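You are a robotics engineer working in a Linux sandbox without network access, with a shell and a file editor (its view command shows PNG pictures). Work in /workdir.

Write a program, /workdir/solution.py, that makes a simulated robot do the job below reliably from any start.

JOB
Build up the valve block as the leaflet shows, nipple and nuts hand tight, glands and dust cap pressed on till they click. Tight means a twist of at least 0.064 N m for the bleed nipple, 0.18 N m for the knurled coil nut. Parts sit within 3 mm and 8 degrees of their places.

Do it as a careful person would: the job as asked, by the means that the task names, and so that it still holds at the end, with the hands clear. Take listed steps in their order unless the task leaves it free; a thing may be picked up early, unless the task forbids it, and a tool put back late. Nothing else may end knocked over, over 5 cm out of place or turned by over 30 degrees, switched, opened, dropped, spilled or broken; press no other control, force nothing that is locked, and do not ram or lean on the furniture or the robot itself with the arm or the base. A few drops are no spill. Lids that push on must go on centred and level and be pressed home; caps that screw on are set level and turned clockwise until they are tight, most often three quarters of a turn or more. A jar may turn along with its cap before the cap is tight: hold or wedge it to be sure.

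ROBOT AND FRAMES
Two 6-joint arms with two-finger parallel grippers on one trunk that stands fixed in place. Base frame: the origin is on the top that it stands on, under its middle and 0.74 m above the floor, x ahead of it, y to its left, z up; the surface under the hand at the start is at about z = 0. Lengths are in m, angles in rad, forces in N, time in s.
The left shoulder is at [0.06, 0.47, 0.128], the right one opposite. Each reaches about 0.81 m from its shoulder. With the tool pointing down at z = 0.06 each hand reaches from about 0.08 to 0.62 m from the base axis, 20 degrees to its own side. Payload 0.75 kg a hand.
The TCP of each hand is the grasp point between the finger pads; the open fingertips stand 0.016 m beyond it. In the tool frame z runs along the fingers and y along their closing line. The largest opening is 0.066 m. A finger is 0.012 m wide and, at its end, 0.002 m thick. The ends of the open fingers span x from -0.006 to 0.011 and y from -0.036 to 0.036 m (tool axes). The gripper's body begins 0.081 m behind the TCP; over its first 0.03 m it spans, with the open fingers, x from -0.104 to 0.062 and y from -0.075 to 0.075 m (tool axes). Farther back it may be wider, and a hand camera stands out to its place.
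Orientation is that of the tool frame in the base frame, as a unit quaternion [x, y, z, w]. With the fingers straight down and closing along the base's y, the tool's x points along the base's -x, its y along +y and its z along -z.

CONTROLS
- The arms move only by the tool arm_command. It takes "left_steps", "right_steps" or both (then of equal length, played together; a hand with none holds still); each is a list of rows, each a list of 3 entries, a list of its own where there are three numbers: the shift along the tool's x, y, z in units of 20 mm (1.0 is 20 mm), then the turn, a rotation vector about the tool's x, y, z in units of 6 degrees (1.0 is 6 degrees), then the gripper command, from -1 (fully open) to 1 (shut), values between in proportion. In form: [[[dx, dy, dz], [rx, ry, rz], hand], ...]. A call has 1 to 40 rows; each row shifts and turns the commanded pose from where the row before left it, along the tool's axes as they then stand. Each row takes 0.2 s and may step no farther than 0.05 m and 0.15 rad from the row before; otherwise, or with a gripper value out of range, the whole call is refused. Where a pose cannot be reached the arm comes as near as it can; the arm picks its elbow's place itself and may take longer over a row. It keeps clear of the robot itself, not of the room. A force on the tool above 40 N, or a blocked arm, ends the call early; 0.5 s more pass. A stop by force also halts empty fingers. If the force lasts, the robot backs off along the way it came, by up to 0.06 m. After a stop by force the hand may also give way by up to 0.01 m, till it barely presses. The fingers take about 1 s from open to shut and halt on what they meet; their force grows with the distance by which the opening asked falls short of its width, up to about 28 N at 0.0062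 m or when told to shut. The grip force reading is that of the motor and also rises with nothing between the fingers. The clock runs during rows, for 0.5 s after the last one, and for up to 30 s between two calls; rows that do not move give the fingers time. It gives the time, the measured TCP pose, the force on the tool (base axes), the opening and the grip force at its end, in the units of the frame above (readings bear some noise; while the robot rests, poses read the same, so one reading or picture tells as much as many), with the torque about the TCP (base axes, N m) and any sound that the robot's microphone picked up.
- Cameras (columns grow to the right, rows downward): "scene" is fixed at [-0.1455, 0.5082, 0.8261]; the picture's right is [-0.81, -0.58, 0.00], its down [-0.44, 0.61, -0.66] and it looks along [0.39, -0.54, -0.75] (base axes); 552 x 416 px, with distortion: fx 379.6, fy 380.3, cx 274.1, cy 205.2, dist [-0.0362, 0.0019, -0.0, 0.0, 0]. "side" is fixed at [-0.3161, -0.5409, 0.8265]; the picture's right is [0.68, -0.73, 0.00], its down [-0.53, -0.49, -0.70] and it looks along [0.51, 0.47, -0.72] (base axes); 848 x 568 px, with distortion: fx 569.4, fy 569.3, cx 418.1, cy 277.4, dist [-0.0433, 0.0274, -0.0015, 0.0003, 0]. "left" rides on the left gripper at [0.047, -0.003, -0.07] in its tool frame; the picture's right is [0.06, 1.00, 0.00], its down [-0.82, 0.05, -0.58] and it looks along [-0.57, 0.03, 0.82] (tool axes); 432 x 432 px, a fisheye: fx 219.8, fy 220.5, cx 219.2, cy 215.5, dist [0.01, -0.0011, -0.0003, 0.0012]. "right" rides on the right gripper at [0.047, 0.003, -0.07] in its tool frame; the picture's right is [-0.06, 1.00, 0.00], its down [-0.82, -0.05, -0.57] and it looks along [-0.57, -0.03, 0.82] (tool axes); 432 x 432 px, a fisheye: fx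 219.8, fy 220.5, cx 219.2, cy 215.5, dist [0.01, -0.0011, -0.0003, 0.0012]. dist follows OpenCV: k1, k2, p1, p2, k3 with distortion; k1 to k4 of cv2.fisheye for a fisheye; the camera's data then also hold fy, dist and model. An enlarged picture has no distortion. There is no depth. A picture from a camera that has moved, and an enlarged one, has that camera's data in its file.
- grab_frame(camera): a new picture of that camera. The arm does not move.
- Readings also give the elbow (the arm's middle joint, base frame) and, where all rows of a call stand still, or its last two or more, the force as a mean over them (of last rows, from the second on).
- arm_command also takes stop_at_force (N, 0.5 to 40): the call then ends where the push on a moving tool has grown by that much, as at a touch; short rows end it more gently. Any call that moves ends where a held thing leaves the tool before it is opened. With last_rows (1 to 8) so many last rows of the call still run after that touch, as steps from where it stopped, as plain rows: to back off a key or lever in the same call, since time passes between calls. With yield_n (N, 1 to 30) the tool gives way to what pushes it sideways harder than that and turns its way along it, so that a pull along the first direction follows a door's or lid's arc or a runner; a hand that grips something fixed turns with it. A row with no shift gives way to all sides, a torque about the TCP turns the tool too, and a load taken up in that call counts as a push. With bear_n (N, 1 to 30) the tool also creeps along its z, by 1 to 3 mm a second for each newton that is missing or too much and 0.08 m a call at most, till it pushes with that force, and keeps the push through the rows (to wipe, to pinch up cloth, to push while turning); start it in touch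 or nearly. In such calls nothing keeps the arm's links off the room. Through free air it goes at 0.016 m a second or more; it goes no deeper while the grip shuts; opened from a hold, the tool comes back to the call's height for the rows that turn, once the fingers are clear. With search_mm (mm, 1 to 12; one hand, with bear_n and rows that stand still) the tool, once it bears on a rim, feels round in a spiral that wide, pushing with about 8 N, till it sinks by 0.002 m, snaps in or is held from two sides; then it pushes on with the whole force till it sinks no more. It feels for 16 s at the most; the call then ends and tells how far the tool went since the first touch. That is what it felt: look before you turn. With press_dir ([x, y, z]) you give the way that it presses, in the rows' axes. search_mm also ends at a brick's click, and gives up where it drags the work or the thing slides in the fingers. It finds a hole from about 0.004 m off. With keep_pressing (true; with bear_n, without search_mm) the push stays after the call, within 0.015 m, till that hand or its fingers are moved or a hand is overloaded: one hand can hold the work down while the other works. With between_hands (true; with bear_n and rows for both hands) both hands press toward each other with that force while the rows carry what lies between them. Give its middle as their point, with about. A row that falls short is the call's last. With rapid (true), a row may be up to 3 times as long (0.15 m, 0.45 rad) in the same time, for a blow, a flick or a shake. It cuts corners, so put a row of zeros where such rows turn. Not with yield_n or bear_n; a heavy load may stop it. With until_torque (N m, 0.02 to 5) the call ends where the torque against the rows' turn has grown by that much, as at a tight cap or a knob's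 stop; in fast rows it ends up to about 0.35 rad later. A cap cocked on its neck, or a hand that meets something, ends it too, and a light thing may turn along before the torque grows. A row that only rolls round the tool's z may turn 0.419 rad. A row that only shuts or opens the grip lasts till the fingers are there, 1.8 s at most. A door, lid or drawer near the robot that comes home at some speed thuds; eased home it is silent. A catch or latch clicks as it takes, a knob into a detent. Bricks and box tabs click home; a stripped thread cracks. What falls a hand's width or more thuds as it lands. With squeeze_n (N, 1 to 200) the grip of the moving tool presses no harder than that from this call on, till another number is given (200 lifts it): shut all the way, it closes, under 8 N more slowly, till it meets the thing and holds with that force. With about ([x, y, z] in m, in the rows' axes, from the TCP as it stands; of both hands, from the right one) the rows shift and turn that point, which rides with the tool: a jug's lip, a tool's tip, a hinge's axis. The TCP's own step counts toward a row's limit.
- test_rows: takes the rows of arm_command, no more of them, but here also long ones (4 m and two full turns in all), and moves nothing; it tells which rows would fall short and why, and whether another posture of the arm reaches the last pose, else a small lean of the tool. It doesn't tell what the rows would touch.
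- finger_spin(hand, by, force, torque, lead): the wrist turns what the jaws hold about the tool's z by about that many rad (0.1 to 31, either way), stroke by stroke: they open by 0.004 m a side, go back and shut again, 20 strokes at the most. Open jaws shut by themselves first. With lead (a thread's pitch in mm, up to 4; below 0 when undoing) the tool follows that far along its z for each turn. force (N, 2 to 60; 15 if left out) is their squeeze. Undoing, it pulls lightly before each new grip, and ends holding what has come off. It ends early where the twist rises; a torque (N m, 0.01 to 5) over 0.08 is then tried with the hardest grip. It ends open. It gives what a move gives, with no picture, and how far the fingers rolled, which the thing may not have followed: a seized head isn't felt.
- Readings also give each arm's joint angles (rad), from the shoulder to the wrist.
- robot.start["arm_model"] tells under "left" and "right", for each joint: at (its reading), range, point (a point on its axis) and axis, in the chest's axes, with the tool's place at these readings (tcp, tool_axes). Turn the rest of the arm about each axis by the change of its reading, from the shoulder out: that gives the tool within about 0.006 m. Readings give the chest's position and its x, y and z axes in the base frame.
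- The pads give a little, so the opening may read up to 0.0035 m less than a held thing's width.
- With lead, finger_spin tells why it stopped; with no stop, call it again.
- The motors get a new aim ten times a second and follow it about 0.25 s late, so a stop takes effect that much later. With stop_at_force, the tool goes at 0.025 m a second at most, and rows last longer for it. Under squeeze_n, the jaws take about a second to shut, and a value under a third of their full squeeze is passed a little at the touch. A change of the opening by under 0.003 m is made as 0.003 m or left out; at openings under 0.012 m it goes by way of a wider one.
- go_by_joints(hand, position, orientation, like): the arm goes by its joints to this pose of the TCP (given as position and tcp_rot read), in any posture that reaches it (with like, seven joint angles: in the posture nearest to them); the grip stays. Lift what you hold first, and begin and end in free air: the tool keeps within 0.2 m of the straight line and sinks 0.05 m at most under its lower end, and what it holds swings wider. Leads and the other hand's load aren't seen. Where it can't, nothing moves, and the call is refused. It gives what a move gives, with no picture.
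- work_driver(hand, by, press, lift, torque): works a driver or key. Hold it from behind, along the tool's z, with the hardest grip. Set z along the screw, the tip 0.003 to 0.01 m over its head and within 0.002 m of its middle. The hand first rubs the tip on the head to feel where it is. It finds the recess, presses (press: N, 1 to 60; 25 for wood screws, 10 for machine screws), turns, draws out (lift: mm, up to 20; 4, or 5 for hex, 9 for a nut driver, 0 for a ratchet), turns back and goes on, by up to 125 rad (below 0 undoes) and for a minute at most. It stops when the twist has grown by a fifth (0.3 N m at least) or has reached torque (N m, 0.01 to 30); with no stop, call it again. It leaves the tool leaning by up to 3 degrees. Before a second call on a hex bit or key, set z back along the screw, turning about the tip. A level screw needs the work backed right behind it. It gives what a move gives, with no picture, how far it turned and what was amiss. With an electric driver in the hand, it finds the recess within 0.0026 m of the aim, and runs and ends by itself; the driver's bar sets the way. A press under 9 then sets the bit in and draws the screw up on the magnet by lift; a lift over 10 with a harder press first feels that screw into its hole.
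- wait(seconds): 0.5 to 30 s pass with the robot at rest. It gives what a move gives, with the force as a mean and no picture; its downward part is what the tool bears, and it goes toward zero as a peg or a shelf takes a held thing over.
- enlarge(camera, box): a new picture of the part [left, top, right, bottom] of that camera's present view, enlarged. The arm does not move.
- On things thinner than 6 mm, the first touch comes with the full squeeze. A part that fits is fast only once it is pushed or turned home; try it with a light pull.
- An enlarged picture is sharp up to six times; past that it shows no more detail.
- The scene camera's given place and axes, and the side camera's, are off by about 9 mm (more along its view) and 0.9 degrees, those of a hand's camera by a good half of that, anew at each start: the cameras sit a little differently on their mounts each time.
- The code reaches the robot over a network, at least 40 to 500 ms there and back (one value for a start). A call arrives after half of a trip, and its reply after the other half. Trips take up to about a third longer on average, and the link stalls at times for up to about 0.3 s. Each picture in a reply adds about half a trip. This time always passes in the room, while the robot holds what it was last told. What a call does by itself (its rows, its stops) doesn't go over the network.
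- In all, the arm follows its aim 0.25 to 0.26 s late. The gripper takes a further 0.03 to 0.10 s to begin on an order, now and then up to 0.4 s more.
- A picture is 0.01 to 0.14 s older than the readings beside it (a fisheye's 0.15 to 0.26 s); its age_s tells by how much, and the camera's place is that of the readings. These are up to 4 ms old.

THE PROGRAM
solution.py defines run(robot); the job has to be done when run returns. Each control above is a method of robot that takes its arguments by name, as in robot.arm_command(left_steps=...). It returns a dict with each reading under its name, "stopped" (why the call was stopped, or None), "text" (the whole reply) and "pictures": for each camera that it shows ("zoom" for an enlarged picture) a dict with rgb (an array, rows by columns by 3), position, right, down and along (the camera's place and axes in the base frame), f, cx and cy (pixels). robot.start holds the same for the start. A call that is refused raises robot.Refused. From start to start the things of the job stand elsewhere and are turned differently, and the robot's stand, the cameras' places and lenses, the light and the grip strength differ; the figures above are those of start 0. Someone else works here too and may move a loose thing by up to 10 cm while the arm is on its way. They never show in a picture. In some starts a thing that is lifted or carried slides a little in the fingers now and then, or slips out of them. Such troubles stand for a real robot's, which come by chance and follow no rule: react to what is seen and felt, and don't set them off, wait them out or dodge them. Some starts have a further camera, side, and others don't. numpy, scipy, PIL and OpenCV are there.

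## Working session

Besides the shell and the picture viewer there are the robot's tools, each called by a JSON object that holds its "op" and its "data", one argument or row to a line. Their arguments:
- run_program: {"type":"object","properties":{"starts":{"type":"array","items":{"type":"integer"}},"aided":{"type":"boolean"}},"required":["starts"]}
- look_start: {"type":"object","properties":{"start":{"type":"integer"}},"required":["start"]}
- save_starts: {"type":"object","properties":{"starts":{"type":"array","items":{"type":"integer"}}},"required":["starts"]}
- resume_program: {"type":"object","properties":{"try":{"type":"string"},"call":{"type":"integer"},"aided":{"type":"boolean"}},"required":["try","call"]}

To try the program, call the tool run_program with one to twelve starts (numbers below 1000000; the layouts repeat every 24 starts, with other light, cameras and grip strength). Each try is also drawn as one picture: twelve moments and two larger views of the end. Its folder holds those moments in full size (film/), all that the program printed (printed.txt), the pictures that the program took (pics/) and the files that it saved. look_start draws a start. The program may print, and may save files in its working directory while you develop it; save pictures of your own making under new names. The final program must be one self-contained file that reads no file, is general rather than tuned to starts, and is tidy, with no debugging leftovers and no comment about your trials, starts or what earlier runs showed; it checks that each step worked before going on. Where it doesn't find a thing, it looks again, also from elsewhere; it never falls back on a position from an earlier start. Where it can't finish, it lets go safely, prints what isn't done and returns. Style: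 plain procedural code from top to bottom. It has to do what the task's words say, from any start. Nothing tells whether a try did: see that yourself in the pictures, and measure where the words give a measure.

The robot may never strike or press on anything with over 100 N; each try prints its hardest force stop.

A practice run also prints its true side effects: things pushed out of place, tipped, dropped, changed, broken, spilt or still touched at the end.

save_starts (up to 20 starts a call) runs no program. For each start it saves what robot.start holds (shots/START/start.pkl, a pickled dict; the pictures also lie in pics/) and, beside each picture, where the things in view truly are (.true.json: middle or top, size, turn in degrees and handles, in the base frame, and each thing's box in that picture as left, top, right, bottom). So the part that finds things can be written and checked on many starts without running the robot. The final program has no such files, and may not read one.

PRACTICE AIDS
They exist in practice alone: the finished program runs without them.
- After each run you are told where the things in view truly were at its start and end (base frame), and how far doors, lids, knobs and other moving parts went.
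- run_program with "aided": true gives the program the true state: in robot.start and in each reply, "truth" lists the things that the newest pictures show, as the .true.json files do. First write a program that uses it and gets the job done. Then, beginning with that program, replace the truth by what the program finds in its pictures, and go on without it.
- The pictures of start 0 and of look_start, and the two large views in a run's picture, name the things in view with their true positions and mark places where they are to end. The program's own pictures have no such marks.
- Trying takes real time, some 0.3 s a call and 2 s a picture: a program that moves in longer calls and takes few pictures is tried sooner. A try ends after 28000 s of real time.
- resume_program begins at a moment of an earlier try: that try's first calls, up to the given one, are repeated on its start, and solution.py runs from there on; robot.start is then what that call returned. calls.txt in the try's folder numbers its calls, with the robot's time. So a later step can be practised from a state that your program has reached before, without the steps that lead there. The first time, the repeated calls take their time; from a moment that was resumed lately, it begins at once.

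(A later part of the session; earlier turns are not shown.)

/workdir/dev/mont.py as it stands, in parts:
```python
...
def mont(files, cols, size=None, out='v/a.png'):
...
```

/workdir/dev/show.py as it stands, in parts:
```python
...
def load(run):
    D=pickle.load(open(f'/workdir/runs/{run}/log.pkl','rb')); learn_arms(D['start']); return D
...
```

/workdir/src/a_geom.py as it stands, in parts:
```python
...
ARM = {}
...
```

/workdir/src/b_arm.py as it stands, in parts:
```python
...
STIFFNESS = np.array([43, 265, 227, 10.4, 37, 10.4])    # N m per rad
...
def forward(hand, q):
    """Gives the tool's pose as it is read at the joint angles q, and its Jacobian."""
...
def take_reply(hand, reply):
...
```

```bash
cd /workdir && cat src/g_handle.py dev/wrap.py dev/exp1.py dev/fake.py dev/show.py dev/mont.py
```

```text
# ---------------------------------------------------------------- taking and fitting a part

SPARE = 0.012       # how much wider than a part the jaws open
STANDING = (0.02, 0.02, 0.0007, 0.003, 0.003, 0.15)


def grasp_pose(kind, foot, yaw, lean):
    axes = tool_axes(yaw, lean)
    return frame(axes, foot + [0, 0, KINDS[kind]['tips'] * MM + 0.004 * abs(lean)] - axes @ PAD)


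def spot_of(place, height):
    return apply(WORLD['block'], [*place, height])


def grasp_yaws(part):
    if part['kind'] == 'nipple':
        return part['yaw'] + np.pi / 2 + np.arange(6) * np.pi / 3
    if part['kind'] == 'coil':
        return part['yaw'] + np.radians([s * 90 + d for s in (-1, 1) for d in range(-30, 31, 10)])
    return np.radians(np.arange(0, 360, 15))


def plan(part, place, hands=HANDS):
    """Chooses the hand, its lean and its yaws for taking a part and for fitting it."""
    kind, sizes = part['kind'], KINDS[part['kind']]
    points = hand_points(sizes['width'] * MM + SPARE)
    around_part, around_place = standing_things(skip=part), standing_things([place], part)
    if sizes['rest']:
        around_part = around_part[around_part[:, 2] > 0.0305]
    mouth, seat = spot_of(place, sizes['mouth'] * MM + 0.01), spot_of(place, sizes['seat'] * MM)

    def cost(hand, foot, high, yaw, lean, things, over_block):
        low = grasp_pose(kind, foot, yaw, lean)
        if min(reach_left(hand, low), reach_left(hand, grasp_pose(kind, high, yaw, lean))) < 0:
            return np.inf
        return discomfort(clearance(apply(low, points), things, over_block)) + 0.05 * abs(roll_of(hand, low))

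    best = dict(cost=np.inf)
    for lean in (0, 0.12, -0.12, 0.25, -0.25, 0.38, -0.38):
        extra = (12 if kind in ('nipple', 'nut') else 3) * abs(lean)
        for hand in hands:
            if extra > best['cost']:
                continue
            taking = [(cost(hand, part['foot'], part['foot'] + [0, 0, 0.06], yaw, lean, around_part, False), yaw)
                      for yaw in grasp_yaws(part)]
            taking = [choice for choice in taking if choice[0] < np.inf]
            if not taking:
                continue
            if kind == 'coil':
                turn = yaw_of(WORLD['block']) - part['yaw']
                pairs = [(a, (cost(hand, seat, mouth, a[1] + turn, lean, around_place, True), a[1] + turn))
                         for a in taking]
            else:
                fitting = [(cost(hand, seat, mouth, yaw, lean, around_place, True), yaw)
                           for yaw in np.radians(np.arange(0, 360, 15))]
                pairs = [(a, b) for a in taking for b in fitting]
            for (cost_a, take), (cost_b, put) in pairs:
                winding = wrap(take - bearing(hand, part['foot'])) - wrap(put - bearing(hand, seat))
                total = extra + cost_a + cost_b + 0.05 * abs(winding)
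                if total < best['cost']:
                    best = dict(cost=total, hand=hand, lean=lean, take=take, put=put)
    return best


def measure(picture, kind, foot, yaw, reach, sunk=-1.0):
    """Fits a standing part near foot. Gives its pose and the share of its edges that agree."""
    seen = inverse(picture['pose']) @ upright(foot, yaw)
    seen = slid(picture, seen, part_model(kind, sunk, False), reach, LEVEL)
    seen, share = fit(picture, seen, part_model(kind, sunk, False), STANDING, (5, 3, 2, 2))
    if kind in ('nipple', 'coil'):
        def match(turn):
            pose = seen @ upright([0, 0, 0], turn)
            eye = inverse(pose)[:3, 3]
            pixels, normals = edge_normals(picture, pose, *visible(key_edges(kind, eye), eye, posts_of(kind)))
            there = unhidden(picture, pixels)
            return sum(picture['edges'][k][v, u]
                       for (u, v), k in zip(np.round(pixels[there]).astype(int), direction_bins(normals[there])))
        turn = max(np.radians(np.arange(-30, 30, 2) if kind == 'nipple' else np.arange(0, 360, 1.5)), key=match)
        seen = slid(picture, seen @ upright([0, 0, 0], turn), part_model(kind, sunk), 12, LEVEL)
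        seen, share = fit(picture, seen, part_model(kind, sunk), STANDING, (4, 3, 2, 2))
    return picture['pose'] @ seen, share


def extent(kind, pose):
    radius, height = np.max(KINDS[kind]['outline'], axis=0) * MM
    radius = 0.03 if kind == 'coil' else radius
    return apply(pose, np.vstack([circle(0, 0, z, radius, 12)[0] for z in (0, height)]))


def look_at_part(robot, hand, part, yaw):
    """Measures a part where it stands. Tells whether it is there."""
    kind = part['kind']
    travel(robot, hand, viewpoint(hand, part['foot'], 0.213, 0.025, yaw + np.arange(-2, 3) * 0.3),
           opening=KINDS[kind]['width'] * MM + SPARE)
    picture = photograph_around(robot, hand, extent(kind, upright(part['foot'])), 0.016)
    sunk = 0.0305 - part['foot'][2] if kind == 'plunger' else 0.0085 if kind == 'nipple' else -1.0
    pose, share = measure(picture, kind, part['foot'], part['yaw'], 90, sunk)
    note('look', kind=kind, pose=pose, share=share, picture=picture, sunk=sunk)
    if share < 0.3:
        return False
    part['foot'], part['yaw'] = np.r_[pose[:2, 3], part['foot'][2]], yaw_of(pose)
    return True


def take(robot, part, how):
    """Grips a part and lifts it. Gives its pose in the tool's frame, or None if the jaws missed it."""
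    hand, kind, sizes = how['hand'], part['kind'], KINDS[part['kind']]
    grasp = grasp_pose(kind, part['foot'], how['take'], how['lean'])
    above = shifted(grasp, [0, 0, (sizes['outline'][-1][1] - sizes['tips']) * MM + 0.008])
    travel(robot, hand, above, opening=sizes['width'] * MM + SPARE)
    m0 = settle(robot, hand, joints_for(hand, above), PAD, 0.002, 2)
    go(robot, hand, grasp, 0.005)
    m1 = settle(robot, hand, joints_for(hand, grasp), PAD, 0.0015, 3)
    width = set_fingers(robot, hand, 0, squeeze_n=sizes['squeeze'])
    held = inverse(true_tool(hand)) @ upright(part['foot'], part['yaw'])
    note('grip', kind=kind, m0=m0, m1=m1, width=width, held=held)
    held[1, 3] -= apply(held, [0, 0, sizes['tips'] * MM])[1]
    if abs(width - sizes['width'] * MM + 0.001) > 0.004:
        return None
    go(robot, hand, within_reach(hand, shifted(true_tool(hand), [0, 0, 0.03])), 0.005)
    return held


def look_at_held(robot, hand, kind, held):
    """Measures the part in the fingers. Gives its pose in the tool's frame and the share of edges that agree."""
    picture = photograph_around(robot, hand, extent(kind, true_tool(hand) @ held), 0.006)
    lens = inverse(true_mount(hand))
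    pinch = upright([0, 0, KINDS[kind]['tips'] * MM], 0)
    pinch[:3, :3] = rot_z(-yaw_of(np.diag([-1, 1, -1]) @ held[:3, :3]))
    whole = part_model(kind)

    def model(eye):
        points, directions = whole(apply(pinch, eye))
        return apply(inverse(pinch), points), directions @ pinch[:3, :3]

    expected = lens @ held @ pinch
    seen = slid(picture, expected, model, 25, LEVEL)
    seen, share = fit(picture, seen, model, (0.002, 0.001, 0.0005, 0.01, 0.03, 0.03), (6, 4, 3, 2, 2), expected)
    now = inverse(lens) @ seen @ inverse(pinch)
    note('held', kind=kind, before=held, now=now, share=share, picture=picture, pose=true_tool(hand) @ now,
         change=inverse(expected) @ seen)
    return now, share


def look_at_block(robot, hand, place, cover):
    """Gives the block's pose as this hand's camera sees it now, past the points of cover."""
    corners = [(place[0] + x, y, BLOCK_TOP) for x in (-0.05, 0.05) for y in (-0.05, 0.05)]
    picture = photograph_around(robot, hand, apply(WORLD['block'], corners), 0.02)
    pixels = project(picture, apply(inverse(picture['pose']), cover))
    cv2.fillConvexPoly(picture['fingers'], cv2.convexHull(pixels.astype(np.int32)), 1)
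    seen, share = fit(picture, inverse(picture['pose']) @ WORLD['block'], block_model,
                      (0.001, 0.001, 0.0005, 0.003, 0.003, 0.004), (5, 4, 3, 2, 2))
    note('block', share=share, picture=picture, pose=picture['pose'] @ seen,
         change=inverse(WORLD['block']) @ picture['pose'] @ seen)
    return picture['pose'] @ seen if share > 0.5 else WORLD['block']


def foot_height(hand, held):
    return (true_tool(hand) @ held)[2, 3]


def enter(robot, hand, held, goal, depth):
    """Sets the held part's foot over the pose goal and lowers it by the shoulder alone, so that it keeps its line."""
    at_mouth = joints_for(hand, goal @ inverse(held), ARM[hand]['q'])
    sinking = np.array([0, -1 / forward(hand, at_mouth)[1][2, 1], 0, 0, 0, 0])
    over = at_mouth - 0.004 * sinking
    follow(robot, hand, straight(hand, ARM[hand]['q'], over, 0.004))
    miss = settle(robot, hand, over, held[:3, 3], 0.0005, 7)
    start = ARM[hand]['q']
    drop = foot_height(hand, held) - goal[2, 3] + depth
    rest = start - sag(hand, start)
    play(robot, hand, [rest + sinking * drop * share + SLIDING * (sinking > 0) for share in np.arange(1, 7) / 6])
    note('enter', miss=miss, gap=(true_tool(hand) @ held)[:3, 3] - goal[:3, 3])
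    return goal[2, 3] - foot_height(hand, held)


def lower(robot, hand, held, goal, height, push=0.0, pace=0.004):
    """Moves the held part's foot straight down to this height. Gives how far it stays above it."""
    go(robot, hand, shifted(goal, [0, 0, height - goal[2, 3]]) @ inverse(held), pace, push=push)
    note('lower', to=height, gap=(true_tool(hand) @ held)[:3, 3] - np.r_[goal[:2, 3], 0])
    return foot_height(hand, held) - height


def bear_down(robot, hand, force):
    """Presses straight down with about this force and eases off again."""
    q = ARM[hand]['q']
    load = -forward(hand, q)[1][2] / STIFFNESS
    rest = q - sag(hand, q) + SLIDING * (load > 1e-4)
    play(robot, hand, [rest + load * force * share for share in (0.3, 0.55, 0.75, 0.9, 1, 1, 1)])


def let_go(robot, hand, kind):
    q = ARM[hand]['q']
    play(robot, hand, [q - sag(hand, q)])
    set_fingers(robot, hand, KINDS[kind]['width'] * MM + SPARE)
    rise = (KINDS[kind]['outline'][-1][1] - KINDS[kind]['tips']) * MM + 0.01
    go(robot, hand, within_reach(hand, shifted(true_tool(hand), [0, 0, rise])), 0.008)


def bring(robot, part, place):
    """Takes a part and holds it over its place. Gives the hand, the part's pose in it and its goal."""
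    kind, sizes = part['kind'], KINDS[part['kind']]
    how = plan(part, place)
    make_way(robot, how['hand'])
    if not look_at_part(robot, how['hand'], part, how['take']):
        raise Trouble('not seen')
    how = plan(part, place, [how['hand']])
    note('plan', kind=kind, **how)
    hand = how['hand']
    held = take(robot, part, how)
    if held is None:
        raise Trouble('missed')
    WORLD['parts'] = [other for other in WORLD['parts'] if other is not part]
    hover = grasp_pose(kind, spot_of(place, sizes['mouth'] * MM + 0.01), how['put'], how['lean'])
    travel(robot, hand, hover, sizes['tips'] * MM)
    held, share = look_at_held(robot, hand, kind, held)
    block = look_at_block(robot, hand, place, extent(kind, true_tool(hand) @ held))
    yaw = yaw_of(block) if kind == 'coil' else yaw_of(hover @ held)
    return hand, held, upright(apply(block, [*place, sizes['mouth'] * MM]), yaw)


import pickle, time, traceback
np.set_printoptions(precision=2, suppress=True, linewidth=200)
LOG = []
def slim(p): return {k: v for k, v in p.items() if k not in ('soft', 'edges', 'fingers', 'colours')}
def note(what, **k):
    if 'picture' in k: k['picture'] = slim(k['picture'])
    LOG.append(dict(what=what, call=CALLS[0], fitted=list(WORLD.get('fitted', [])), **k))
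CALLS = [0]
class Spy:
    def __init__(s, r): s.r = r; s.start = r.start; s.Refused = r.Refused
    def __getattr__(s, name):
        def f(**k):
            try: out = getattr(s.r, name)(**k)
            except s.Refused as e:
                LOG.append(dict(what='refused', name=name, args=k, text=str(e), call=CALLS[0])); raise
            CALLS[0] += 1
            LOG.append(dict(what='call', name=name, call=CALLS[0], args={a: (len(b) if a.endswith('steps') else b) for a, b in k.items()}, out=out,
                            aim={h: ARM[h]['aim'] for h in ARM}))
            return out
        return f
def checkpoint(tag):
    LOG.append(dict(what='state', tag=tag, call=CALLS[0], state=pickle.dumps(({h: {k: v for k, v in a.items() if k != 'lens'} for h, a in ARM.items()}, WORLD))))
def dump(robot):
    pickle.dump(dict(log=LOG, start=robot.start), open('log.pkl', 'wb'))
NAMES={'piston':'piston','piston gland':'gland','bleed nipple':'nipple','dust cap':'cap','valve plunger':'plunger','coil seal':'seal','solenoid coil':'coil','knurled coil nut':'nut'}
def aided_parts(robot):
    seen={}
    for l in [dict(out=robot.start)]+[l for l in LOG if l['what']=='call']:
        for t in l['out'].get('truth') or []:
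            if t['name'] in NAMES: seen.setdefault((t['name'],round(t['centre'][0],2),round(t['centre'][1],2)),t)
    for t in seen.values():
        k=NAMES[t['name']]; foot=np.r_[t['centre'][:2],KINDS[k]['rest']*MM]
        if all(np.linalg.norm(p['foot'][:2]-foot[:2])>.02 for p in WORLD['parts']): WORLD['parts'].append(dict(kind=k,foot=foot,yaw=np.radians(t['yaw'])))
        if KINDS[k]['rest']: WORLD['racks'].append((*foot[:2],.03 if k!='seal' else .02,.036))
def survey_pics(robot,hand):
    s=ARM[hand]['side']
    for x in (.32,.17,.02):
        travel(robot,hand,viewpoint(hand,[x,.21*s,0],.32,0,[0.]))
        for box in ([55,5,230,180],[205,5,380,180]): note('survey',picture=photograph(robot,hand,box))
def nearest(kind): return min([p for p in WORLD['parts'] if p['kind']==kind],key=lambda p:abs(p['foot'][1]))
def after(robot,hand,kind,place):
    WORLD['fitted'].append((kind,place)); foot=spot_of(place,KINDS[kind]['seat']*MM)
    yaw=np.arctan2(-true_tool(hand)[0,1],true_tool(hand)[1,1])
    travel(robot,hand,viewpoint(hand,foot,max(.213,foot[2]+.15),.06,yaw+np.arange(-3,4)*.3))
    note('after',kind=kind,foot=foot,picture=photograph_around(robot,hand,extent(kind,upright(foot)),.015)); checkpoint(kind)
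def steps(robot,hand,held,goal,seat):
    z=foot_height(hand,held)
    if z-seat>.02: lower(robot,hand,held,goal,seat+.014); z=seat+.014
    while z>seat-.006:
        z-=.004
        if lower(robot,hand,held,goal,z)>.005: break
def do(robot,kind,place):
    part=nearest(kind); hand,held,goal=bring(robot,part,place); s=KINDS[kind]
    d=enter(robot,hand,held,goal,.005); print(kind,'entered %.1f'%(d*1000))
    if kind in('nut','nipple'):
        for f in (3,6):
            bear_down(robot,hand,f); note('bear',f=f,z=foot_height(hand,held))
        note('after',kind=kind,foot=goal[:3,3],picture=photograph_around(robot,hand,extent(kind,goal),.015)); checkpoint('spin')
        for t in (.07,.12,.2,.3) if kind=='nipple' else (.2,.3,.45):
            r=robot.finger_spin(hand=hand,by=15,force=15,torque=t,lead=1.5); take_reply(hand,r); note('spin',z=foot_height(hand,held)); print(r['text'][:400].split('\n')[0])
            photograph_around(robot,hand,extent(kind,goal),.015)
        ARM[hand]['opening']=r[hand+'_opening']; ARM[hand]['aim']=ARM[hand]['q']-sag(hand,ARM[hand]['q']); ARM[hand]['unsure']=True
    else:
        steps(robot,hand,held,goal,s['seat']*MM)
        if kind in('gland','cap','piston'):
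            if kind=='cap': set_fingers(robot,hand,0,squeeze_n=200)
            for f in (8,14,20,26):
                bear_down(robot,hand,f); note('bear',f=f,z=foot_height(hand,held))
                if 'click' in ARM[hand]['reply']['text'] or kind=='piston' and f>10: break
    let_go(robot,hand,kind); after(robot,hand,kind,place)
def run(robot):
    robot=Spy(robot); learn_arms(robot.start); WORLD.update(parts=[],racks=[],fitted=[],views=[])
    mode={2696:'A',3323:'B',3103:'C',3168:'D'}.get(int(round(robot.start['left_position'][0]*1e4)),'A')
    try:
        for hand in HANDS: fix_aim(robot,hand)
        WORLD['busy']='right'
        for hand in HANDS: calibrate_hand(robot,hand)
        for hand in HANDS[::-1]: make_way(robot,hand); survey_pics(robot,hand)
        aided_parts(robot); checkpoint('survey')
        jobs={'A':[('piston',BORES[0]),('piston',BORES[1]),('gland',BORES[0]),('gland',BORES[1])],'B':[('nipple',PORTS[0]),('cap',PORTS[0])],
              'C':[('plunger',TUBES[2]),('plunger',TUBES[0]),('seal',TUBES[0]),('seal',TUBES[2])],'D':[('plunger',TUBES[1]),('seal',TUBES[1]),('coil',TUBES[1]),('nut',TUBES[1])]}[mode]
        for kind,place in jobs: do(robot,kind,place)
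    except Exception: traceback.print_exc()
    finally: dump(robot)
"""kinematic stand-in, to catch slips of the pen before a try"""
import pickle,sys,json,glob,time
exec(open('/workdir/solution.py').read())
class Fake:
    class Refused(Exception): pass
    def __init__(s,n):
        s.start=pickle.load(open(f'/workdir/shots/{n}/start.pkl','rb')); s.t=0; s.open={h:.066 for h in HANDS}; s.T={}; s.q={}; s.w=.012
        s.start['truth']=[t for f in glob.glob(f'/workdir/shots/{n}/pics/*.true.json') for t in (lambda d:d if isinstance(d,list) else d['things'])(json.load(open(f)))]
    def reply(s):
        o=dict(stopped=None,text='',clock=s.t)
        for h in HANDS:
            q=s.q.get(h,ARM[h]['zero']); q=q+(sag(h,q)-ARM[h]['drift'])*(h in s.q); T=forward(h,q)[0]
            o.update({h+'_position':T[:3,3].tolist(),h+'_tcp_rot':Rotation.from_matrix(T[:3,:3]).as_quat(),h+'_joint angles':np.insert(q,2,0).tolist(),h+'_opening':s.open[h],h+'_force':[0,0,0],h+'_wrist_torque':[0,0,0]})
        return o
    def go_by_joints(s,hand,position,orientation,like=None):
        s.T[hand]=frame(Rotation.from_quat(orientation).as_matrix(),position); s.q[hand]=backward(hand,s.T[hand],ARM[hand]['q']); s.t+=1.2; return s.reply()
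    def arm_command(s,**k):
        for h in HANDS:
            for d,r,g in k.get(h+'_steps',[]):
                assert np.linalg.norm(d)*.02<=.05 and (np.linalg.norm(r)*np.radians(6)<=.15 or np.hypot(r[0],r[1])==0),(d,r)
                s.T[h]=s.T[h]@frame(rot(np.array(r)*np.radians(6)),np.array(d)*.02); s.q[h]=backward(h,s.T[h],s.q[h]); s.t+=.2; s.open[h]=.033*(1-g) if g<1 else s.w
                q=s.q[h]
                if q[2]<.40 or (q<ARM[h]['limits'][:,0]).any() or (q>ARM[h]['limits'][:,1]).any(): print('LIMIT',h,q)
        s.t+=.7; return s.reply()
    def finger_spin(s,**k): return s.reply()
    def enlarge(s,camera,box):
        h=camera; q=s.q[h]+sag(h,s.q[h])-ARM[h]['drift']; C=forward(h,q)[0]@ARM[h]['mount']
        return dict(pictures=dict(zoom=dict(rgb=np.zeros((432,432,3),np.uint8),position=C[:3,3],right=C[:3,0],down=C[:3,1],along=C[:3,2],f=300,cx=216,cy=400)))
BL={0:(.181,-.017,-91),1:(.164,-.01,-90),2:(.155,-.007,-90),3:(.126,-.031,90),4:(.184,-.018,-90),5:(.133,-.026,89),6:(.165,.004,-90),7:(.188,.008,91),8:(.153,-.02,-89),9:(.17,-.011,-90),10:(.2,-.002,-90),11:(.197,-.016,-91),12:(.121,.014,90),13:(.173,-.017,-90)}
def view_block(robot,hand,anywhere):
    b=BL[N]; WORLD['block']=upright([b[0],b[1],0],np.radians(b[2])); WORLD['views'].append((hand,0,0)); return True
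_measure=measure
def measure(picture,kind,foot,yaw,*a):
    _measure(picture,kind,foot,yaw,*a); F.w=KINDS[kind]['width']*MM; return upright(foot,yaw),1
_held=look_at_held
def look_at_held(robot,hand,kind,held): _held(robot,hand,kind,held); return held,1
def dump(robot): pass
if __name__=='__main__':
  for N in map(int,sys.argv[1:]):
    LOG.clear(); WORLD.clear(); F=Fake(N); t=time.time(); run(F); print('start',N,'sim %.0f real %.0f'%(F.t,time.time()-t),'views',len(WORLD['views']))
    for l in LOG:
        if l['what']=='plan': print('  ',l['kind'],l['hand'],'%.2f lean %.2f take %.0f put %.0f'%(l['cost'],l['lean'],np.degrees(l['take']),np.degrees(l['put'])))
import pickle,sys,re,glob
for f in sorted(glob.glob('/workdir/src/*.py')): exec(open(f).read())
np.set_printoptions(precision=1,suppress=True,linewidth=220)
def load(run):
    D=pickle.load(open(f'/workdir/runs/{run}/log.pkl','rb')); learn_arms(D['start']); return D
def extra(t):
    keep=[l for l in t.split('\n') if l and not re.match(r'(clock|left_|right_|chest|left joints allow|right joints allow)',l)]
    return ' | '.join(keep)
def show(run,verbose=False,a=0,b=9999):
    D=load(run); last=None
    for l in D['log']:
        w=l['what']
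        if w=='call' and l['name']!='enlarge':
            o=l['out']; h=l['args'].get('hand') or [k for k in l['args'] if k.endswith('steps')][0][:-6] if l['name']!='wait' else 'left'; last=(o,h)
        if not a<=l['call']<=b: continue
        if w=='call':
            if l['name']=='enlarge': continue
            x=extra(o['text'])
            if verbose: print(l['call'],'%.0f'%o['clock'],l['name'][:3],list(l['args'].values()) if l['name']=='arm_command' else '',np.array(o[h+'_position'])*1000,np.array(o[h+'_force']),'%.2f'%o[h+'_wrist_torque'][2],'%.1f %.0f'%(o[h+'_opening']*1000,o[h+'_finger_force']),x)
            elif x: print(l['call'],l['name'],x)
        elif w in('survey','state'): 
            if w=='state': print(l['call'],'---',l['tag'])
        else:
            s=[]
            for k,v in l.items():
                if k in('what','call','fitted','picture','sunk','before','now','foot') or k=='pose' and w!='look' and w!='check': continue
                if isinstance(v,np.ndarray) and v.shape==(4,4): v=np.r_[v[:3,3]*1000,np.degrees(rotvec(v[:3,:3]))] if k!='held' else v[:3,3]*1000
                elif isinstance(v,np.ndarray): v=v*1000
                elif isinstance(v,float): v='%.1f'%(v*1000) if k in('width','to','z') else '%.2f'%v
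                s.append('%s=%s'%(k,v))
            if w in('lower','bear','enter') and last: s.append('F=%s'%np.array(last[0][last[1]+'_force']))
            print(l['call'],w,*s)
if __name__=='__main__':
    a=sys.argv[1:]; show(a[0],len(a)>1 and a[1]=='v',*map(int,a[2:]))
import sys, cv2, numpy as np
def mont(files, cols, size=None, out='v/a.png'):
    ims=[cv2.imread(f) if isinstance(f,str) else f for f in files]
    if size is None: size=ims[0].shape[1]
    h=int(ims[0].shape[0]*size/ims[0].shape[1])
    ims=[cv2.resize(i,(size,h),interpolation=cv2.INTER_AREA) for i in ims]
    for f,i in zip(files,ims):
        if isinstance(f,str): cv2.putText(i,f.split('/')[-1][:-4],(3,12),0,0.4,(0,255,255),1)
    while len(ims)%cols: ims.append(np.zeros_like(ims[0]))
    cv2.imwrite(out,np.vstack([np.hstack(ims[i:i+cols]) for i in range(0,len(ims),cols)]))
if __name__=='__main__':
    mont(sys.argv[3:],int(sys.argv[1]),int(sys.argv[2]))
```

View /workdir/start0/pics/000_side.png

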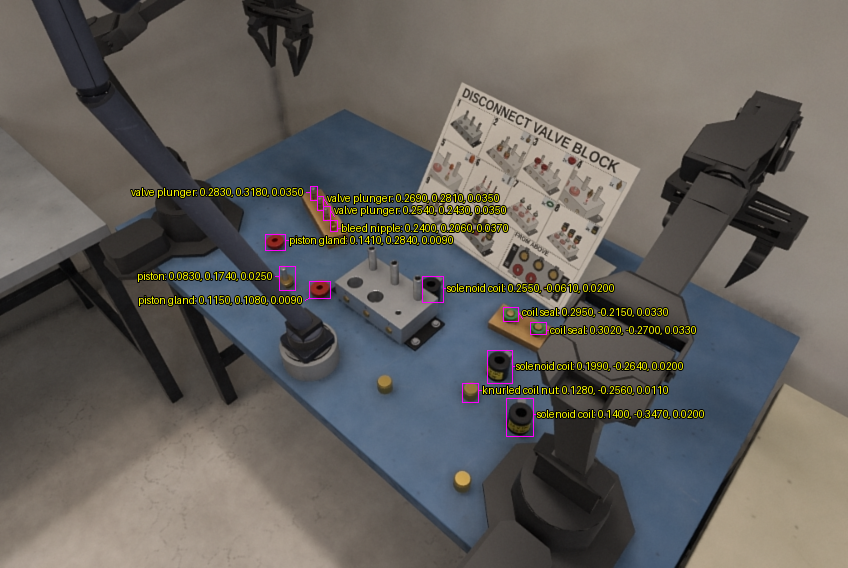

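```bash
cd /workdir && ls runs runs/008_start0 shots v; python3 dev/show.py 008_start6 v 60 200 | cut -c1-260 | head -90
```

```text
runs:
001_start0
004_start3
005_start0
006_start0
006_start6
007_start0
007_start2
007_start4
007_start6
008_start0
008_start2
008_start4
008_start6

runs/008_start0:
calls.txt
film
film.png
log.pkl
pics
printed.txt
solution.py

shots:
0
1
10
11
12
13
2
3
4
5
6
7
8
9

v:
a.png
b.png
cal.pkl
cal0.pkl
coil.pkl
nipple.pkl
tops.pkl
61 109 arm [7] [ 56.2 213.3 252.5] [ 0.5 -4.9  2.1] -0.04 66.1 0 
63 --- survey
64 115 arm [19] [329.   49.8 149.4] [-6.5  8.4 -3.5] 0.01 26.0 0 
65 look kind=nipple pose=[328.3  77.9  21.6   0.    0.1 -89.1] share=0.75
65 plan kind=nipple cost=0.60 hand=left lean=0 take=5.25 put=0.00
66 118 arm [10] [326.3  71.9  83.8] [ 1.3 -0.5  3.6] 0.02 26.0 0 
67 121 arm [11] [326.8  71.7  81.9] [ 1.2 -1.  -1. ] -0.02 26.0 0 
68 123 arm [7] [326.1  73.   55.2] [ 0.8 -1.   2.6] -0.03 26.0 0 
69 126 arm [11] [326.7  73.4  51.5] [ 1.3 -1.4 -1.5] 0.03 26.0 0 
70 129 arm [11] [327.4  73.3  54.2] [ 0.6 -1.  -3. ] 0.01 26.0 0 
71 131 arm [1, 200] [327.4  73.4  54.3] [-0.4 -0.1  0.2] 0.01 12.9 33 
71 grip kind=nipple m0=[ 0.2 -1.3  0.4] m1=[0.3 0.2 1.2] width=12.9 held=[ 2.8  0.  28.8]
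72 133 arm [7] [327.3  72.4  83.2] [ 1.  -1.4 -4.6] 0.01 12.9 33 
73 139 arm [25] [148.6 -72.1  96.4] [ 0.8 -2.2  2.8] -0.03 12.9 33 
74 held kind=nipple share=0.50 change=[-0.3 -0.1  0.4  0.1  0.3 -0.4]
75 block share=0.83 change=[-0.4  0.1 -0.9 -0.   0.   0.1]
76 141 arm [4] [149.7 -71.1  84.9] [  2.9 -15.    0.4] 0.00 12.9 34 
77 144 arm [11] [151.7 -70.6  84.9] [  2.7 -10.1   1.2] 0.01 12.9 33 
78 147 arm [11] [151.1 -70.3  84.5] [ 1.7 -6.9  0. ] -0.05 12.9 33 
79 150 arm [11] [150.8 -72.9  89.2] [ 1.6 -9.8  1.9] -0.04 12.9 33 
80 153 arm [11] [150.3 -70.2  86.1] [ 2. -7.  0.] -0.02 12.9 33 
81 156 arm [11] [150.6 -71.   89. ] [ 1.2 -4.9 -0.3] -0.02 12.9 33 
82 159 arm [11] [151.3 -69.3  84.6] [ 0.  -3.6 -0.7] -0.01 12.9 33 
83 162 arm [11] [151.5 -69.9  86.1] [-0.5  2.7 -1.4] 0.02 12.9 33 
84 164 arm [6] [151.  -70.2  82.2] [-0.9  3.2  4. ] 0.02 12.9 33 
84 enter miss=[ 0.5  0.7 -0.6] gap=[ 0.  -0.  -0.5] F=[-0.9  3.2  4. ]
85 166 arm [7] [151.  -70.2  82.2] [ 0.4 -2.2  6.1] 0.00 12.9 33 
85 bear f=3 z=48.6 F=[ 0.4 -2.2  6.1]
86 168 arm [7] [150.9 -70.   82.1] [-2.5  7.5  6.1] 0.02 12.9 34 
86 bear f=6 z=48.5 F=[-2.5  7.5  6.1]
87 after kind=nipple
87 --- spin
88 226 fin  [146.8 -69.7  85. ] [-1.3  5.7  0. ] 0.03 15.1 13 fingers rolled: 4.067 | strokes: 5 | stopped: the arm has no room for the strokes
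88 spin z=51.5
90 254 fin  [146.6 -68.4  83.9] [  2.  -10.7   2.1] 0.09 14.8 16 fingers rolled: 0.768 | strokes: 3 | stopped: the arm has no room for the strokes
90 spin z=50.5
92 280 fin  [145.9 -66.2  83.9] [ 1.4 -4.3  0.9] 0.04 13.4 14 fingers rolled: 0.052 | strokes: 3 | stopped: the arm has no room for the strokes
92 spin z=50.9
94 317 fin  [145.9 -66.2  82.7] [ 0.5 -1.   0.4] 0.08 14.8 13 fingers rolled: 0.698 | strokes: 3 | stopped: the arm has no room for the strokes
94 spin z=49.8
96 318 arm [1] [145.9 -66.4  82.4] [ 1.8 -8.5  0.7] 0.05 15.4 4 
97 320 arm [1] [145.9 -66.3  82.4] [ 1.7 -8.9 -0.1] 0.05 26.6 0 
98 321 arm [5] [144.2 -66.1 110. ] [ 0.8 -3.  -4.2] 0.06 26.6 0 
99 323 arm [2] [143.1 -65.8 131.9] [-2.2 13.4 -3.8] 0.05 26.6 0 
100 324 go_  [143.1 -66.  132. ] [ 0.1 -1.5 -1. ] 0.03 26.6 0 
101 326 arm [7] [148.6 -67.6 149.5] [ 1.2 -5.9 -0.8] -0.01 26.6 0 
102 after kind=nipple
102 --- nipple
103 334 arm [32] [ -1.5 279.  144.9] [-0.2 -5.5  1.6] 0.02 26.6 0 
104 look kind=cap pose=[ -3.8 295.2   0.1  -0.   -0.  -80.1] share=0.87
104 plan kind=cap cost=0.14 hand=left lean=0 take=5.76 put=0.00
105 338 arm [14] [ -8.4 297.8  40.3] [-0.3 -1.3  3.8] 0.00 26.6 0 
106 339 arm [5] [ -7.4 297.5  19.8] [ 0.2 -0.8  3.7] -0.06 26.6 0 
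107 340 arm [11] [ -7.3 297.7  19.3] [-0.2  0.4  2.7] -0.03 26.6 0 left hand out of reach, approached as far as the arm can: row 1 (row 1: the arm would meet the robot's body; short by 0.011 m and 0.035 rad)
108 341 arm [11] [ -7.1 297.8  19.4] [ 0.1 -0.2  3.7] -0.05 26.6 0 left hand out of reach, approached as far as the arm can: row 1 (row 1: the arm would meet the robot's body; short by 0.014 m and 0.052 rad)
109 342 arm [11] [ -7.1 298.   19.2] [-0.9 -1.2  3.4] -0.09 26.6 0 left hand out of reach, approached as far as the arm can: row 1 (row 1: the arm would meet the robot's body; short by 0.015 m and 0.052 rad)
110 344 arm [1, 12] [ -7.3 297.6  19.1] [0.9 0.  3. ] 0.00 10.4 9 
110 grip kind=cap m0=[0.7 1.5 0.1] m1=[ 0.9  2.4 -2.1] width=10.4 held=[ 2.6 -0.  17.9]
111 346 arm [7] [ -7.9 300.7  48.2] [-0.5 -0.5 -4.9] 0.08 9.0 14 
112 353 arm [28] [148.4 -70.6 105.2] [ 0.7 -2.6  3.4] -0.04 11.8 16 
113 held kind=cap share=0.61 change=[-1.4 -0.1  0.2  0.1  1.1 -0. ]
114 block share=0.77 change=[-0.9 -0.1 -0.5  0.  -0.   0. ]
115 356 arm [3] [151.5 -69.6  91.6] [  1.  -11.2  -0.3] 0.00 13.2 14 
116 358 arm [11] [151.4 -69.7  93.8] [ 1.8 -8.2  0.9] 0.02 13.2 14 
117 362 arm [11] [151.2 -70.8  98.9] [-0.4 -1.8  0.8] -0.01 13.2 15 
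118 364 arm [11] [151.3 -69.4  95.9] [-0.4  5.7 -4.7] 0.00 13.2 14 
119 368 arm [11] [151.4 -69.8  96.3] [ 0.4 -4.9 -1.2] 0.02 13.2 14 
120 371 arm [11] [151.6 -69.8  97.4] [  3.1 -11.3   1. ] 0.00 13.2 14 
121 374 arm [11] [150.7 -70.  100. ] [ 1.1 -3.7 -0.6] 0.00 13.2 15 
122 376 arm [11] [150.9 -68.9  99.6] [-1.2  6.2 -2.9] -0.01 13.2 15 
123 378 arm [6] [150.9 -69.   96.8] [-1.3  6.7  1.9] 0.04 13.2 15 
123 enter miss=[-0.4  1.1  0.4] gap=[-0.4  0.6  1.6] F=[-1.3  6.7  1.9]
124 380 arm [3] [151.6 -70.2  96.7] [-0.2  1.7  3. ] -0.03 13.2 14 
124 lower to=70.0 gap=[ 0.3 -0.6 74. ] F=[-0.2  1.7  3. ]
125 381 arm [3] [151.1 -69.8  91.3] [ 1.2 -3.6  2.8] -0.02 13.2 14 
125 lower to=66.0 gap=[-0.2 -0.2 68.5] F=[ 1.2 -3.6  2.8]
126 383 arm [3] [151.4 -70.   90.9] [0.1 1.1 7.1] -0.01 13.2 14 
126 lower to=62.0 gap=[ 0.1 -0.6 68.1] F=[0.1 1.1 7.1]
127 384 arm [1, 200] [151.4 -70.   90.9] [-0.1  0.2  6.6] -0.08 12.9 33 
128 386 arm [7] [151.6 -69.8  89.8] [  1.8 -11.9  13.2] -0.01 12.9 33 heard: snap
128 bear f=8 z=67.2 F=[  1.8 -11.9  13.2]
129 388 arm [7] [151.4 -69.7  89.4] [ 1.4 -9.1 16.3] -0.03 12.9 33 
129 bear f=14 z=66.9 F=[ 1.4 -9.1 16.3]
130 390 arm [7] [150.9 -69.7  88.9] [-1.4 -1.1 20.1] 0.02 12.9 33 
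130 bear f=20 z=66.6 F=[-1.4 -1.1 20.1]
131 392 arm [7] [150.7 -69.7  88.4] [ 1.6 -8.3 26.2] 0.01 12.9 33 
131 bear f=26 z=66.3 F=[ 1.6 -8.3 26.2]
132 393 arm [2] [150.9 -69.5  88.7] [ 0.7 -1.  -4.4] 0.02 12.9 32 
133 395 arm [1] [150.8 -69.5  88.8] [ 0.5 -0.4 -2.4] 0.00 26.9 0 
134 396 arm [4] [150.4 -69.5 108.8] [ 0.5 -0.8 -4.5] 0.02 26.9 0 
```

```bash
cd /workdir && cat > t24.py <<'E'
from dev.show import *
for run in ['008_start0','008_start2','008_start4','008_start6']:
    D=load(run); rows=[]; prev=None; dif=[]
    for l in D['log']:
        if l['what']=='call' and l['name']=='arm_command':
            h=[k for k in l['args'] if k.endswith('steps')][0][:-6]
            if prev is not None and prev[0]==h and prev[2]==11:
                rows.append((prev[1]-l['aim'][h],prev[3]))
            take_reply(h,l['out']); prev=(h,ARM[h]['q'].copy(),l['args'][h+'_steps'],l['call'])
    r=np.array([a for a,b in rows])*1000; c=np.array([b for a,b in rows])
    d=np.diff(r,axis=0)[np.diff(c)==1]
    print(run,len(r),'mean',r.mean(0),'sd',r.std(0),'sd of successive',d.std(0)/1.414)
E
python3 t24.py; cat runs/008_start4/printed.txt | cut -c1-300; python3 dev/show.py 008_start4 v 110 200 | cut -c1-200 | tail -32
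```

```text
008_start0 20 mean [ 0.8 12.  10.9  0.2 -0.3 -0. ] sd [2.5 9.2 5.6 2.4 4.7 4.5] sd of successive [3.  2.1 2.7 1.4 2.7 5.7]
008_start2 28 mean [-0.6 19.4 11.1 -1.7 -2.5 -0.8] sd [1.4 7.  7.4 1.7 5.  3.1] sd of successive [1.1 2.  3.6 1.7 1.8 2.1]
008_start4 27 mean [-0.3 19.2 11.1 -1.7 -4.1  0.7] sd [1.6 7.5 5.3 1.5 3.7 3. ] sd of successive [0.7 1.2 2.5 1.1 2.  1.7]
008_start6 24 mean [-1.6 26.7 10.4 -2.1 -1.7 -4.1] sd [ 3.  12.   7.7  5.   4.7  6.9] sd of successive [0.9 1.3 4.9 1.3 2.6 1.9]
plunger entered 2.6
seal entered 3.1
coil entered 1.7
nut entered 1.2
clock: 339.8
clock: 405.4
clock: 471.2
153 grip kind=nut m0=[0.1 1.9 1.5] m1=[-0.3  0.5 -0.5] width=24.5 held=[ 3.9  0.  19.5]
154 255 arm [7] [  89.3 -253.6   49.6] [-0.4 -0.3 -6.1] 0.03 24.5 26 
155 260 arm [20] [201.8 -19.3 137.1] [0.5 1.8 2.5] 0.02 24.5 26 
156 held kind=nut share=0.48 change=[ 2.5 -0.2 -0.   0.1  1.1  0. ]
157 block share=0.88 change=[ 0.1 -0.4 -0.3 -0.  -0.  -0.2]
158 261 arm [4] [200.7 -19.7 128.8] [ 4.  11.1  2.2] 0.00 24.5 26 
159 264 arm [11] [200.6 -20.4 127.5] [ 0.2  0.6 -0.7] -0.02 24.5 27 
160 267 arm [11] [201.2 -19.1 128.1] [1.1 2.9 0.3] -0.03 24.5 26 
161 270 arm [11] [200.6 -18.8 128.7] [2.  5.7 0.8] -0.01 24.5 26 
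162 272 arm [11] [200.2 -19.3 126.8] [-0.1  1.2 -1.5] 0.01 24.5 26 
163 274 arm [6] [201.3 -18.8 122.3] [-0.9  0.2  2.8] 0.03 24.5 26 
163 enter miss=[-0.5 -0.1 -0.7] gap=[ 0.6  0.4 -1.2] F=[-0.9  0.2  2.8]
164 276 arm [7] [201.1 -18.6 120.9] [0.8 3.3 5.9] 0.03 24.5 26 
164 bear f=3 z=99.2 F=[0.8 3.3 5.9]
165 278 arm [7] [201.1 -18.6 120.9] [ 1.   4.9 10. ] 0.01 24.5 26 
165 bear f=6 z=99.2 F=[ 1.   4.9 10. ]
166 after kind=nut
166 --- spin
167 340 fin  [201.9 -19.8 123.4] [-1.1 -3.1  0.5] -0.01 65.6 0 fingers rolled: 3.526 | strokes: 4
167 spin z=101.5
169 405 fin  [201.4 -19.1 122.1] [-1.5 -3.3 -1.2] 0.03 59.3 0 fingers rolled: 5.934 | strokes: 6
169 spin z=100.0
171 471 fin  [201.4 -20.2 118.6] [ 0.2 -0.6 -2.4] 0.01 60.2 0 fingers rolled: 11.711 | strokes: 6
171 spin z=96.5
173 472 arm [1] [201.4 -20.2 118.7] [-0.3 -0.7 -1.8] 0.03 60.2 0 
174 473 arm [1] [201.4 -20.2 118.8] [1.  3.8 1.1] 0.00 38.2 0 
175 475 arm [5] [201.4 -20.3 144.6] [-1.1  0.8 -4.9] 0.02 38.2 0 
176 476 arm [2] [201.2 -21.1 165.7] [ 0.  -2.1 -3.2] 0.00 38.2 0 
177 477 go_  [201.  -21.7 166.7] [ 1.2  4.6 -0.2] 0.02 38.2 0 
178 478 arm [2] [197.   -8.8 181.2] [ -2.3 -10.7  -2.6] -0.01 38.2 0 
179 after kind=nut
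179 --- nut
```

```bash
cd /workdir && cat > t25.py <<'E'
from dev.show import *
X=[];Y=[];G=[]
for g,run in enumerate(['008_start0','008_start2','008_start4','008_start6']):
    D=load(run); prev=None
    for l in D['log']:
        if l['what']=='call' and l['name']=='arm_command':
            h=[k for k in l['args'] if k.endswith('steps')][0][:-6]
            if prev is not None and prev[0]==h and prev[4] and l['call']==prev[3]+1:
                q=prev[1]; T,J=forward(h,q); W=prev[2]
                X.append((h,q,T,J)); Y.append(np.r_[q-l['aim'][h], J.T@W]); G.append(g*2+(h=='right'))
            o=l['out']; take_reply(h,o); prev=(h,ARM[h]['q'].copy(),np.r_[o[h+'_force'],o[h+'_wrist_torque']],l['call'],not o['stopped'] and 'out of reach' not in o['text'])
        elif l['what']=='call' and l['name']=='finger_spin': break
Y=np.array(Y)*1000;G=np.array(G)
np.set_printoptions(precision=2)
for j in range(6):
    for g in sorted(set(G)):
        m=G==g
        if m.sum()<25: continue
        A=np.array([[1,-x[3][2,j],x[3][2,2]]+[y[6+j]/1000] for x,y in zip(X,Y)])[m]
        c,*_=np.linalg.lstsq(A,Y[m,j],rcond=None); r=Y[m,j]-A@c
        print('J',j+1,g,m.sum(),c,'K %.1f'%(1000/c[-1]),'raw sd %.1f res %.1f'%(Y[m,j].std(),r.std()))
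E
python3 t25.py
```

```text
J 1 0 89 [ 3.37  0.   11.44  1.35] K 741.7 raw sd 2.7 res 2.6
J 1 2 46 [ -4.26   0.   -11.92   0.33] K 2992.6 raw sd 1.3 res 1.2
J 1 5 53 [-2.83  0.   -9.1   0.68] K 1469.0 raw sd 1.7 res 1.7
J 2 0 89 [-1.15 52.34 33.46  3.88] K 257.7 raw sd 15.3 res 6.5
J 2 2 46 [ -47.76   53.61 -129.24    3.13] K 320.0 raw sd 11.9 res 8.3
J 2 5 53 [ -23.23  -15.21 -164.53    5.03] K 199.0 raw sd 10.9 res 6.4
J 3 0 89 [-19.12  50.16 -50.16   2.92] K 342.3 raw sd 9.1 res 4.4
J 3 2 46 [  0.43  17.2  -17.2    2.06] K 485.5 raw sd 7.0 res 5.9
J 3 5 53 [-11.4   35.71 -35.71   3.95] K 253.1 raw sd 6.4 res 3.8
J 4 0 89 [ 0.72 44.42  2.65 11.93] K 83.8 raw sd 3.3 res 2.3
J 4 2 46 [-0.02 23.49  5.85 -1.66] K -601.7 raw sd 1.5 res 1.4
J 4 5 53 [   14.81 -1104.4     80.19    -0.92] K -1086.8 raw sd 2.3 res 1.9
J 5 0 89 [  15.27 -158.28   42.67    4.85] K 206.2 raw sd 6.5 res 5.1
J 5 2 46 [-10.24  -0.92 -29.13  -0.14] K -7245.7 raw sd 5.1 res 5.1
J 5 5 53 [  -24.14 -1688.15   -69.34    -0.57] K -1756.3 raw sd 4.8 res 4.3
J 6 0 89 [     -3.49 -628296.17     -12.26      42.42] K 23.6 raw sd 4.3 res 4.0
J 6 2 46 [    -11.27 -407113.95     -37.82      26.99] K 37.0 raw sd 2.8 res 2.6
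J 6 5 53 [   -16.8  214126.77    -60.49     15.11] K 66.2 raw sd 3.7 res 3.2
```

```bash
cd /workdir && cat > t26.py <<'E'
from dev.show import *
run=sys.argv[1]; a,b=map(int,sys.argv[2:4])
D=load(run); prev=None
for l in D['log']:
    if l['what']=='call' and l['name']=='arm_command':
        h=[k for k in l['args'] if k.endswith('steps')][0][:-6]
        if prev is not None and prev[0]==h and a<=prev[3]<=b:
            q=prev[1]; T,J=forward(h,q); W=prev[2]
            print(prev[3],prev[4],'lag',(q-l['aim'][h])*1000,'tau/K',J.T@W/STIFFNESS*1000,'W',W[:3],W[3:]*100)
        o=l['out']; take_reply(h,o); prev=(h,ARM[h]['q'].copy(),np.r_[o[h+'_force'],o[h+'_wrist_torque']],l['call'],l['args'][h+'_steps'])
E
python3 t26.py 008_start4 135 165
```

```text
135 9 lag [-0.4 10.6  2.7 -1.  -0.5  1.2] tau/K [-6.5 -0.9 -3.2 -3.3 -8.1  2.5] W [1.3 2.3 0.9] [-19.  12.  -2.]
136 3 lag [-1.1 12.   1.  -1.8  0.9  3.3] tau/K [-0.1 -1.4 -0.1  1.1  3.3 -2.1] W [-0.2 -0.8  0.7] [5. 1. 2.]
137 3 lag [-1.2 11.7  6.8 -0.9 -3.4  4.9] tau/K [ 4.4  1.5  4.7 12.5 13.4  1.2] W [-1.5 -3.3 -1.1] [23. -1. -2.]
138 3 lag [-1.3 12.7  5.1  0.8 -4.5  4.7] tau/K [-0.4  0.7  2.9  2.   9.3  1.5] W [-0.7 -2.2 -0.5] [12. -1. -2.]
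139 3 lag [-1.  11.1  1.  -1.   0.2  4.7] tau/K [ 3.9 -2.3 -3.6 18.3 -5.5  4.4] W [0.2 2.1 1.6] [-17.  14.  -4.]
140 3 lag [-0.6  7.2 -2.9 -1.1  6.2  5.2] tau/K [  7.1 -14.5  -9.5  18.    8.   -1.3] W [-0.7 -0.2  8.6] [-19.   9.   2.]
141 1 lag [-1.2 24.7 15.  -3.7 -5.1  2. ] tau/K [ 8.4  5.8  4.2 16.1 -0.2 -3. ] W [-0.7  0.1 -3.3] [5. 5. 3.]
142 1 lag [-0.9 24.2 14.8 -4.1 -5.3  1.7] tau/K [-1.3  5.3  3.1  1.6 -3.1 -1. ] W [ 0.3  0.5 -3. ] [2. 6. 1.]
143 5 lag [-1.6 39.1 12.8  0.1 -2.7  1.5] tau/K [ 5.1  6.6  3.9  0.5 -8.  -0.6] W [-0.3  0.6 -4.1] [ 17. -12.   0.]
144 5 lag [ 2.  32.4 12.7 -1.3 -0.6  5. ] tau/K [ 4.7  5.7  4.6 11.6 -2.   1.3] W [-0.7 -0.6 -3.7] [23. -3. -2.]
146 10 lag [ -2.8  17.8   2.4  -3.4 -15.    5.7] tau/K [ -8.6  -0.9  -7.2 -36.7 -30.8  -0.6] W [1.8 4.4 0.4] [ 23. -12.   0.]
148 8 lag [-3.2  1.9 -0.6  0.1  0.1 -5.6] tau/K [ 2.4 -2.2 -4.4  9.9 -1.2  0.5] W [-0.3  1.3  3.1] [-19.   4.   0.]
149 11 lag [-0.3 11.5  7.2 -1.3 -5.9 -2.5] tau/K [ 3.   0.4 -0.6  1.8 -0.3 -3.5] W [-0.3  0.8 -0.1] [-14.  -1.   4.]
150 11 lag [-1.7 10.5  4.9  0.  -3.8 -6.7] tau/K [ 1.8 -0.1  1.3  1.4 11.1  0.4] W [-0.5 -1.1  1.4] [-18.  -2.   0.]
151 7 lag [-3.2  7.9 -2.   3.8 -4.9 -6.9] tau/K [ 3.4 -1.2 -1.2 13.5  6.2  3.3] W [-0.8  0.1  2.4] [-21.   3.  -3.]
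152 11 lag [ 1.2 13.4  6.6 -2.2 -8.  -3.1] tau/K [ 6.4  2.1  5.7  6.7  9.9 -4. ] W [-1.4 -2.3 -1.9] [12. -7.  4.]
153 1 lag [ 0.4 13.4  6.5  2.1 -8.4 -3.1] tau/K [  2.2  -0.    1.6 -11.9   3.3 -10.8] W [-0.1 -1.2  0.1] [11. -6. 11.]
154 7 lag [ -0.2  20.3  18.1  -2.  -15.6  -2.1] tau/K [ 2.5  4.4  6.  -4.1 -3.8 -3.3] W [-0.4 -0.3 -6.1] [ 19. -10.   3.]
155 20 lag [-0.8  6.7  4.8 -2.3  0.5 -3.8] tau/K [ 1.2 -3.6 -4.3  7.3 -4.3 -1.5] W [0.5 1.8 2.5] [-18.  11.   2.]
158 4 lag [ 2.2 36.3 -2.  -3.5  4.8 -0.1] tau/K [ -5.6  -3.1 -15.   -5.  -58.    0.9] W [ 4.  11.1  2.2] [-21.   4.   0.]
159 11 lag [-1.1 23.4 12.3  0.  -4.   2.1] tau/K [-0.6  2.   1.1 -0.4  2.   2.7] W [ 0.2  0.6 -0.7] [-19.   6.  -2.]
160 11 lag [-1.3 22.1 12.6 -0.8 -8.5  1.9] tau/K [ -2.7  -0.4  -3.7  -3.4 -15.9   3. ] W [1.1 2.9 0.3] [-4. -1. -3.]
161 11 lag [-1.  21.1 11.3  1.1 -7.9  2.9] tau/K [ -2.6  -0.6  -6.8   0.1 -27.    1.9] W [2.  5.7 0.8] [-20.   7.  -1.]
162 11 lag [ 0.6 23.7 11.4 -1.2 -6.3  2.3] tau/K [  5.2   1.8  -0.3   0.8 -12.   -1.9] W [-0.1  1.2 -1.5] [ 19. -14.   1.]
163 6 lag [-0.8  4.6 10.1 -3.3 -9.2  2. ] tau/K [10.8 -4.6 -3.  18.2  3.6 -2.5] W [-0.9  0.2  2.8] [-11.   3.   3.]
164 7 lag [  0.4   7.4   3.9   1.4 -11.8  -0.8] tau/K [  3.1 -10.3 -11.1   1.8 -16.1  -2.6] W [0.8 3.3 5.9] [-10.  -5.   3.]
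165 7 lag [    5.2   -10.7    56.3    -7.3   -68.6 -3505.2] tau/K [  5.8 -17.8 -18.4  30.6 -25.4  -0.8] W [ 1.   4.9 10. ] [-1. 14.  1.]
```

```bash
cd /workdir && cat > t27.py <<'E'
from dev.show import *
from dev.mont import mont
D=load(sys.argv[1])
ims=[l['picture']['rgb'][...,::-1].copy() for l in D['log'] if l['what']=='survey']
print(len(ims),ims[0].shape)
mont(ims,4,400)
E
python3 t27.py 008_start6
```

```text
12 (432, 432, 3)
```

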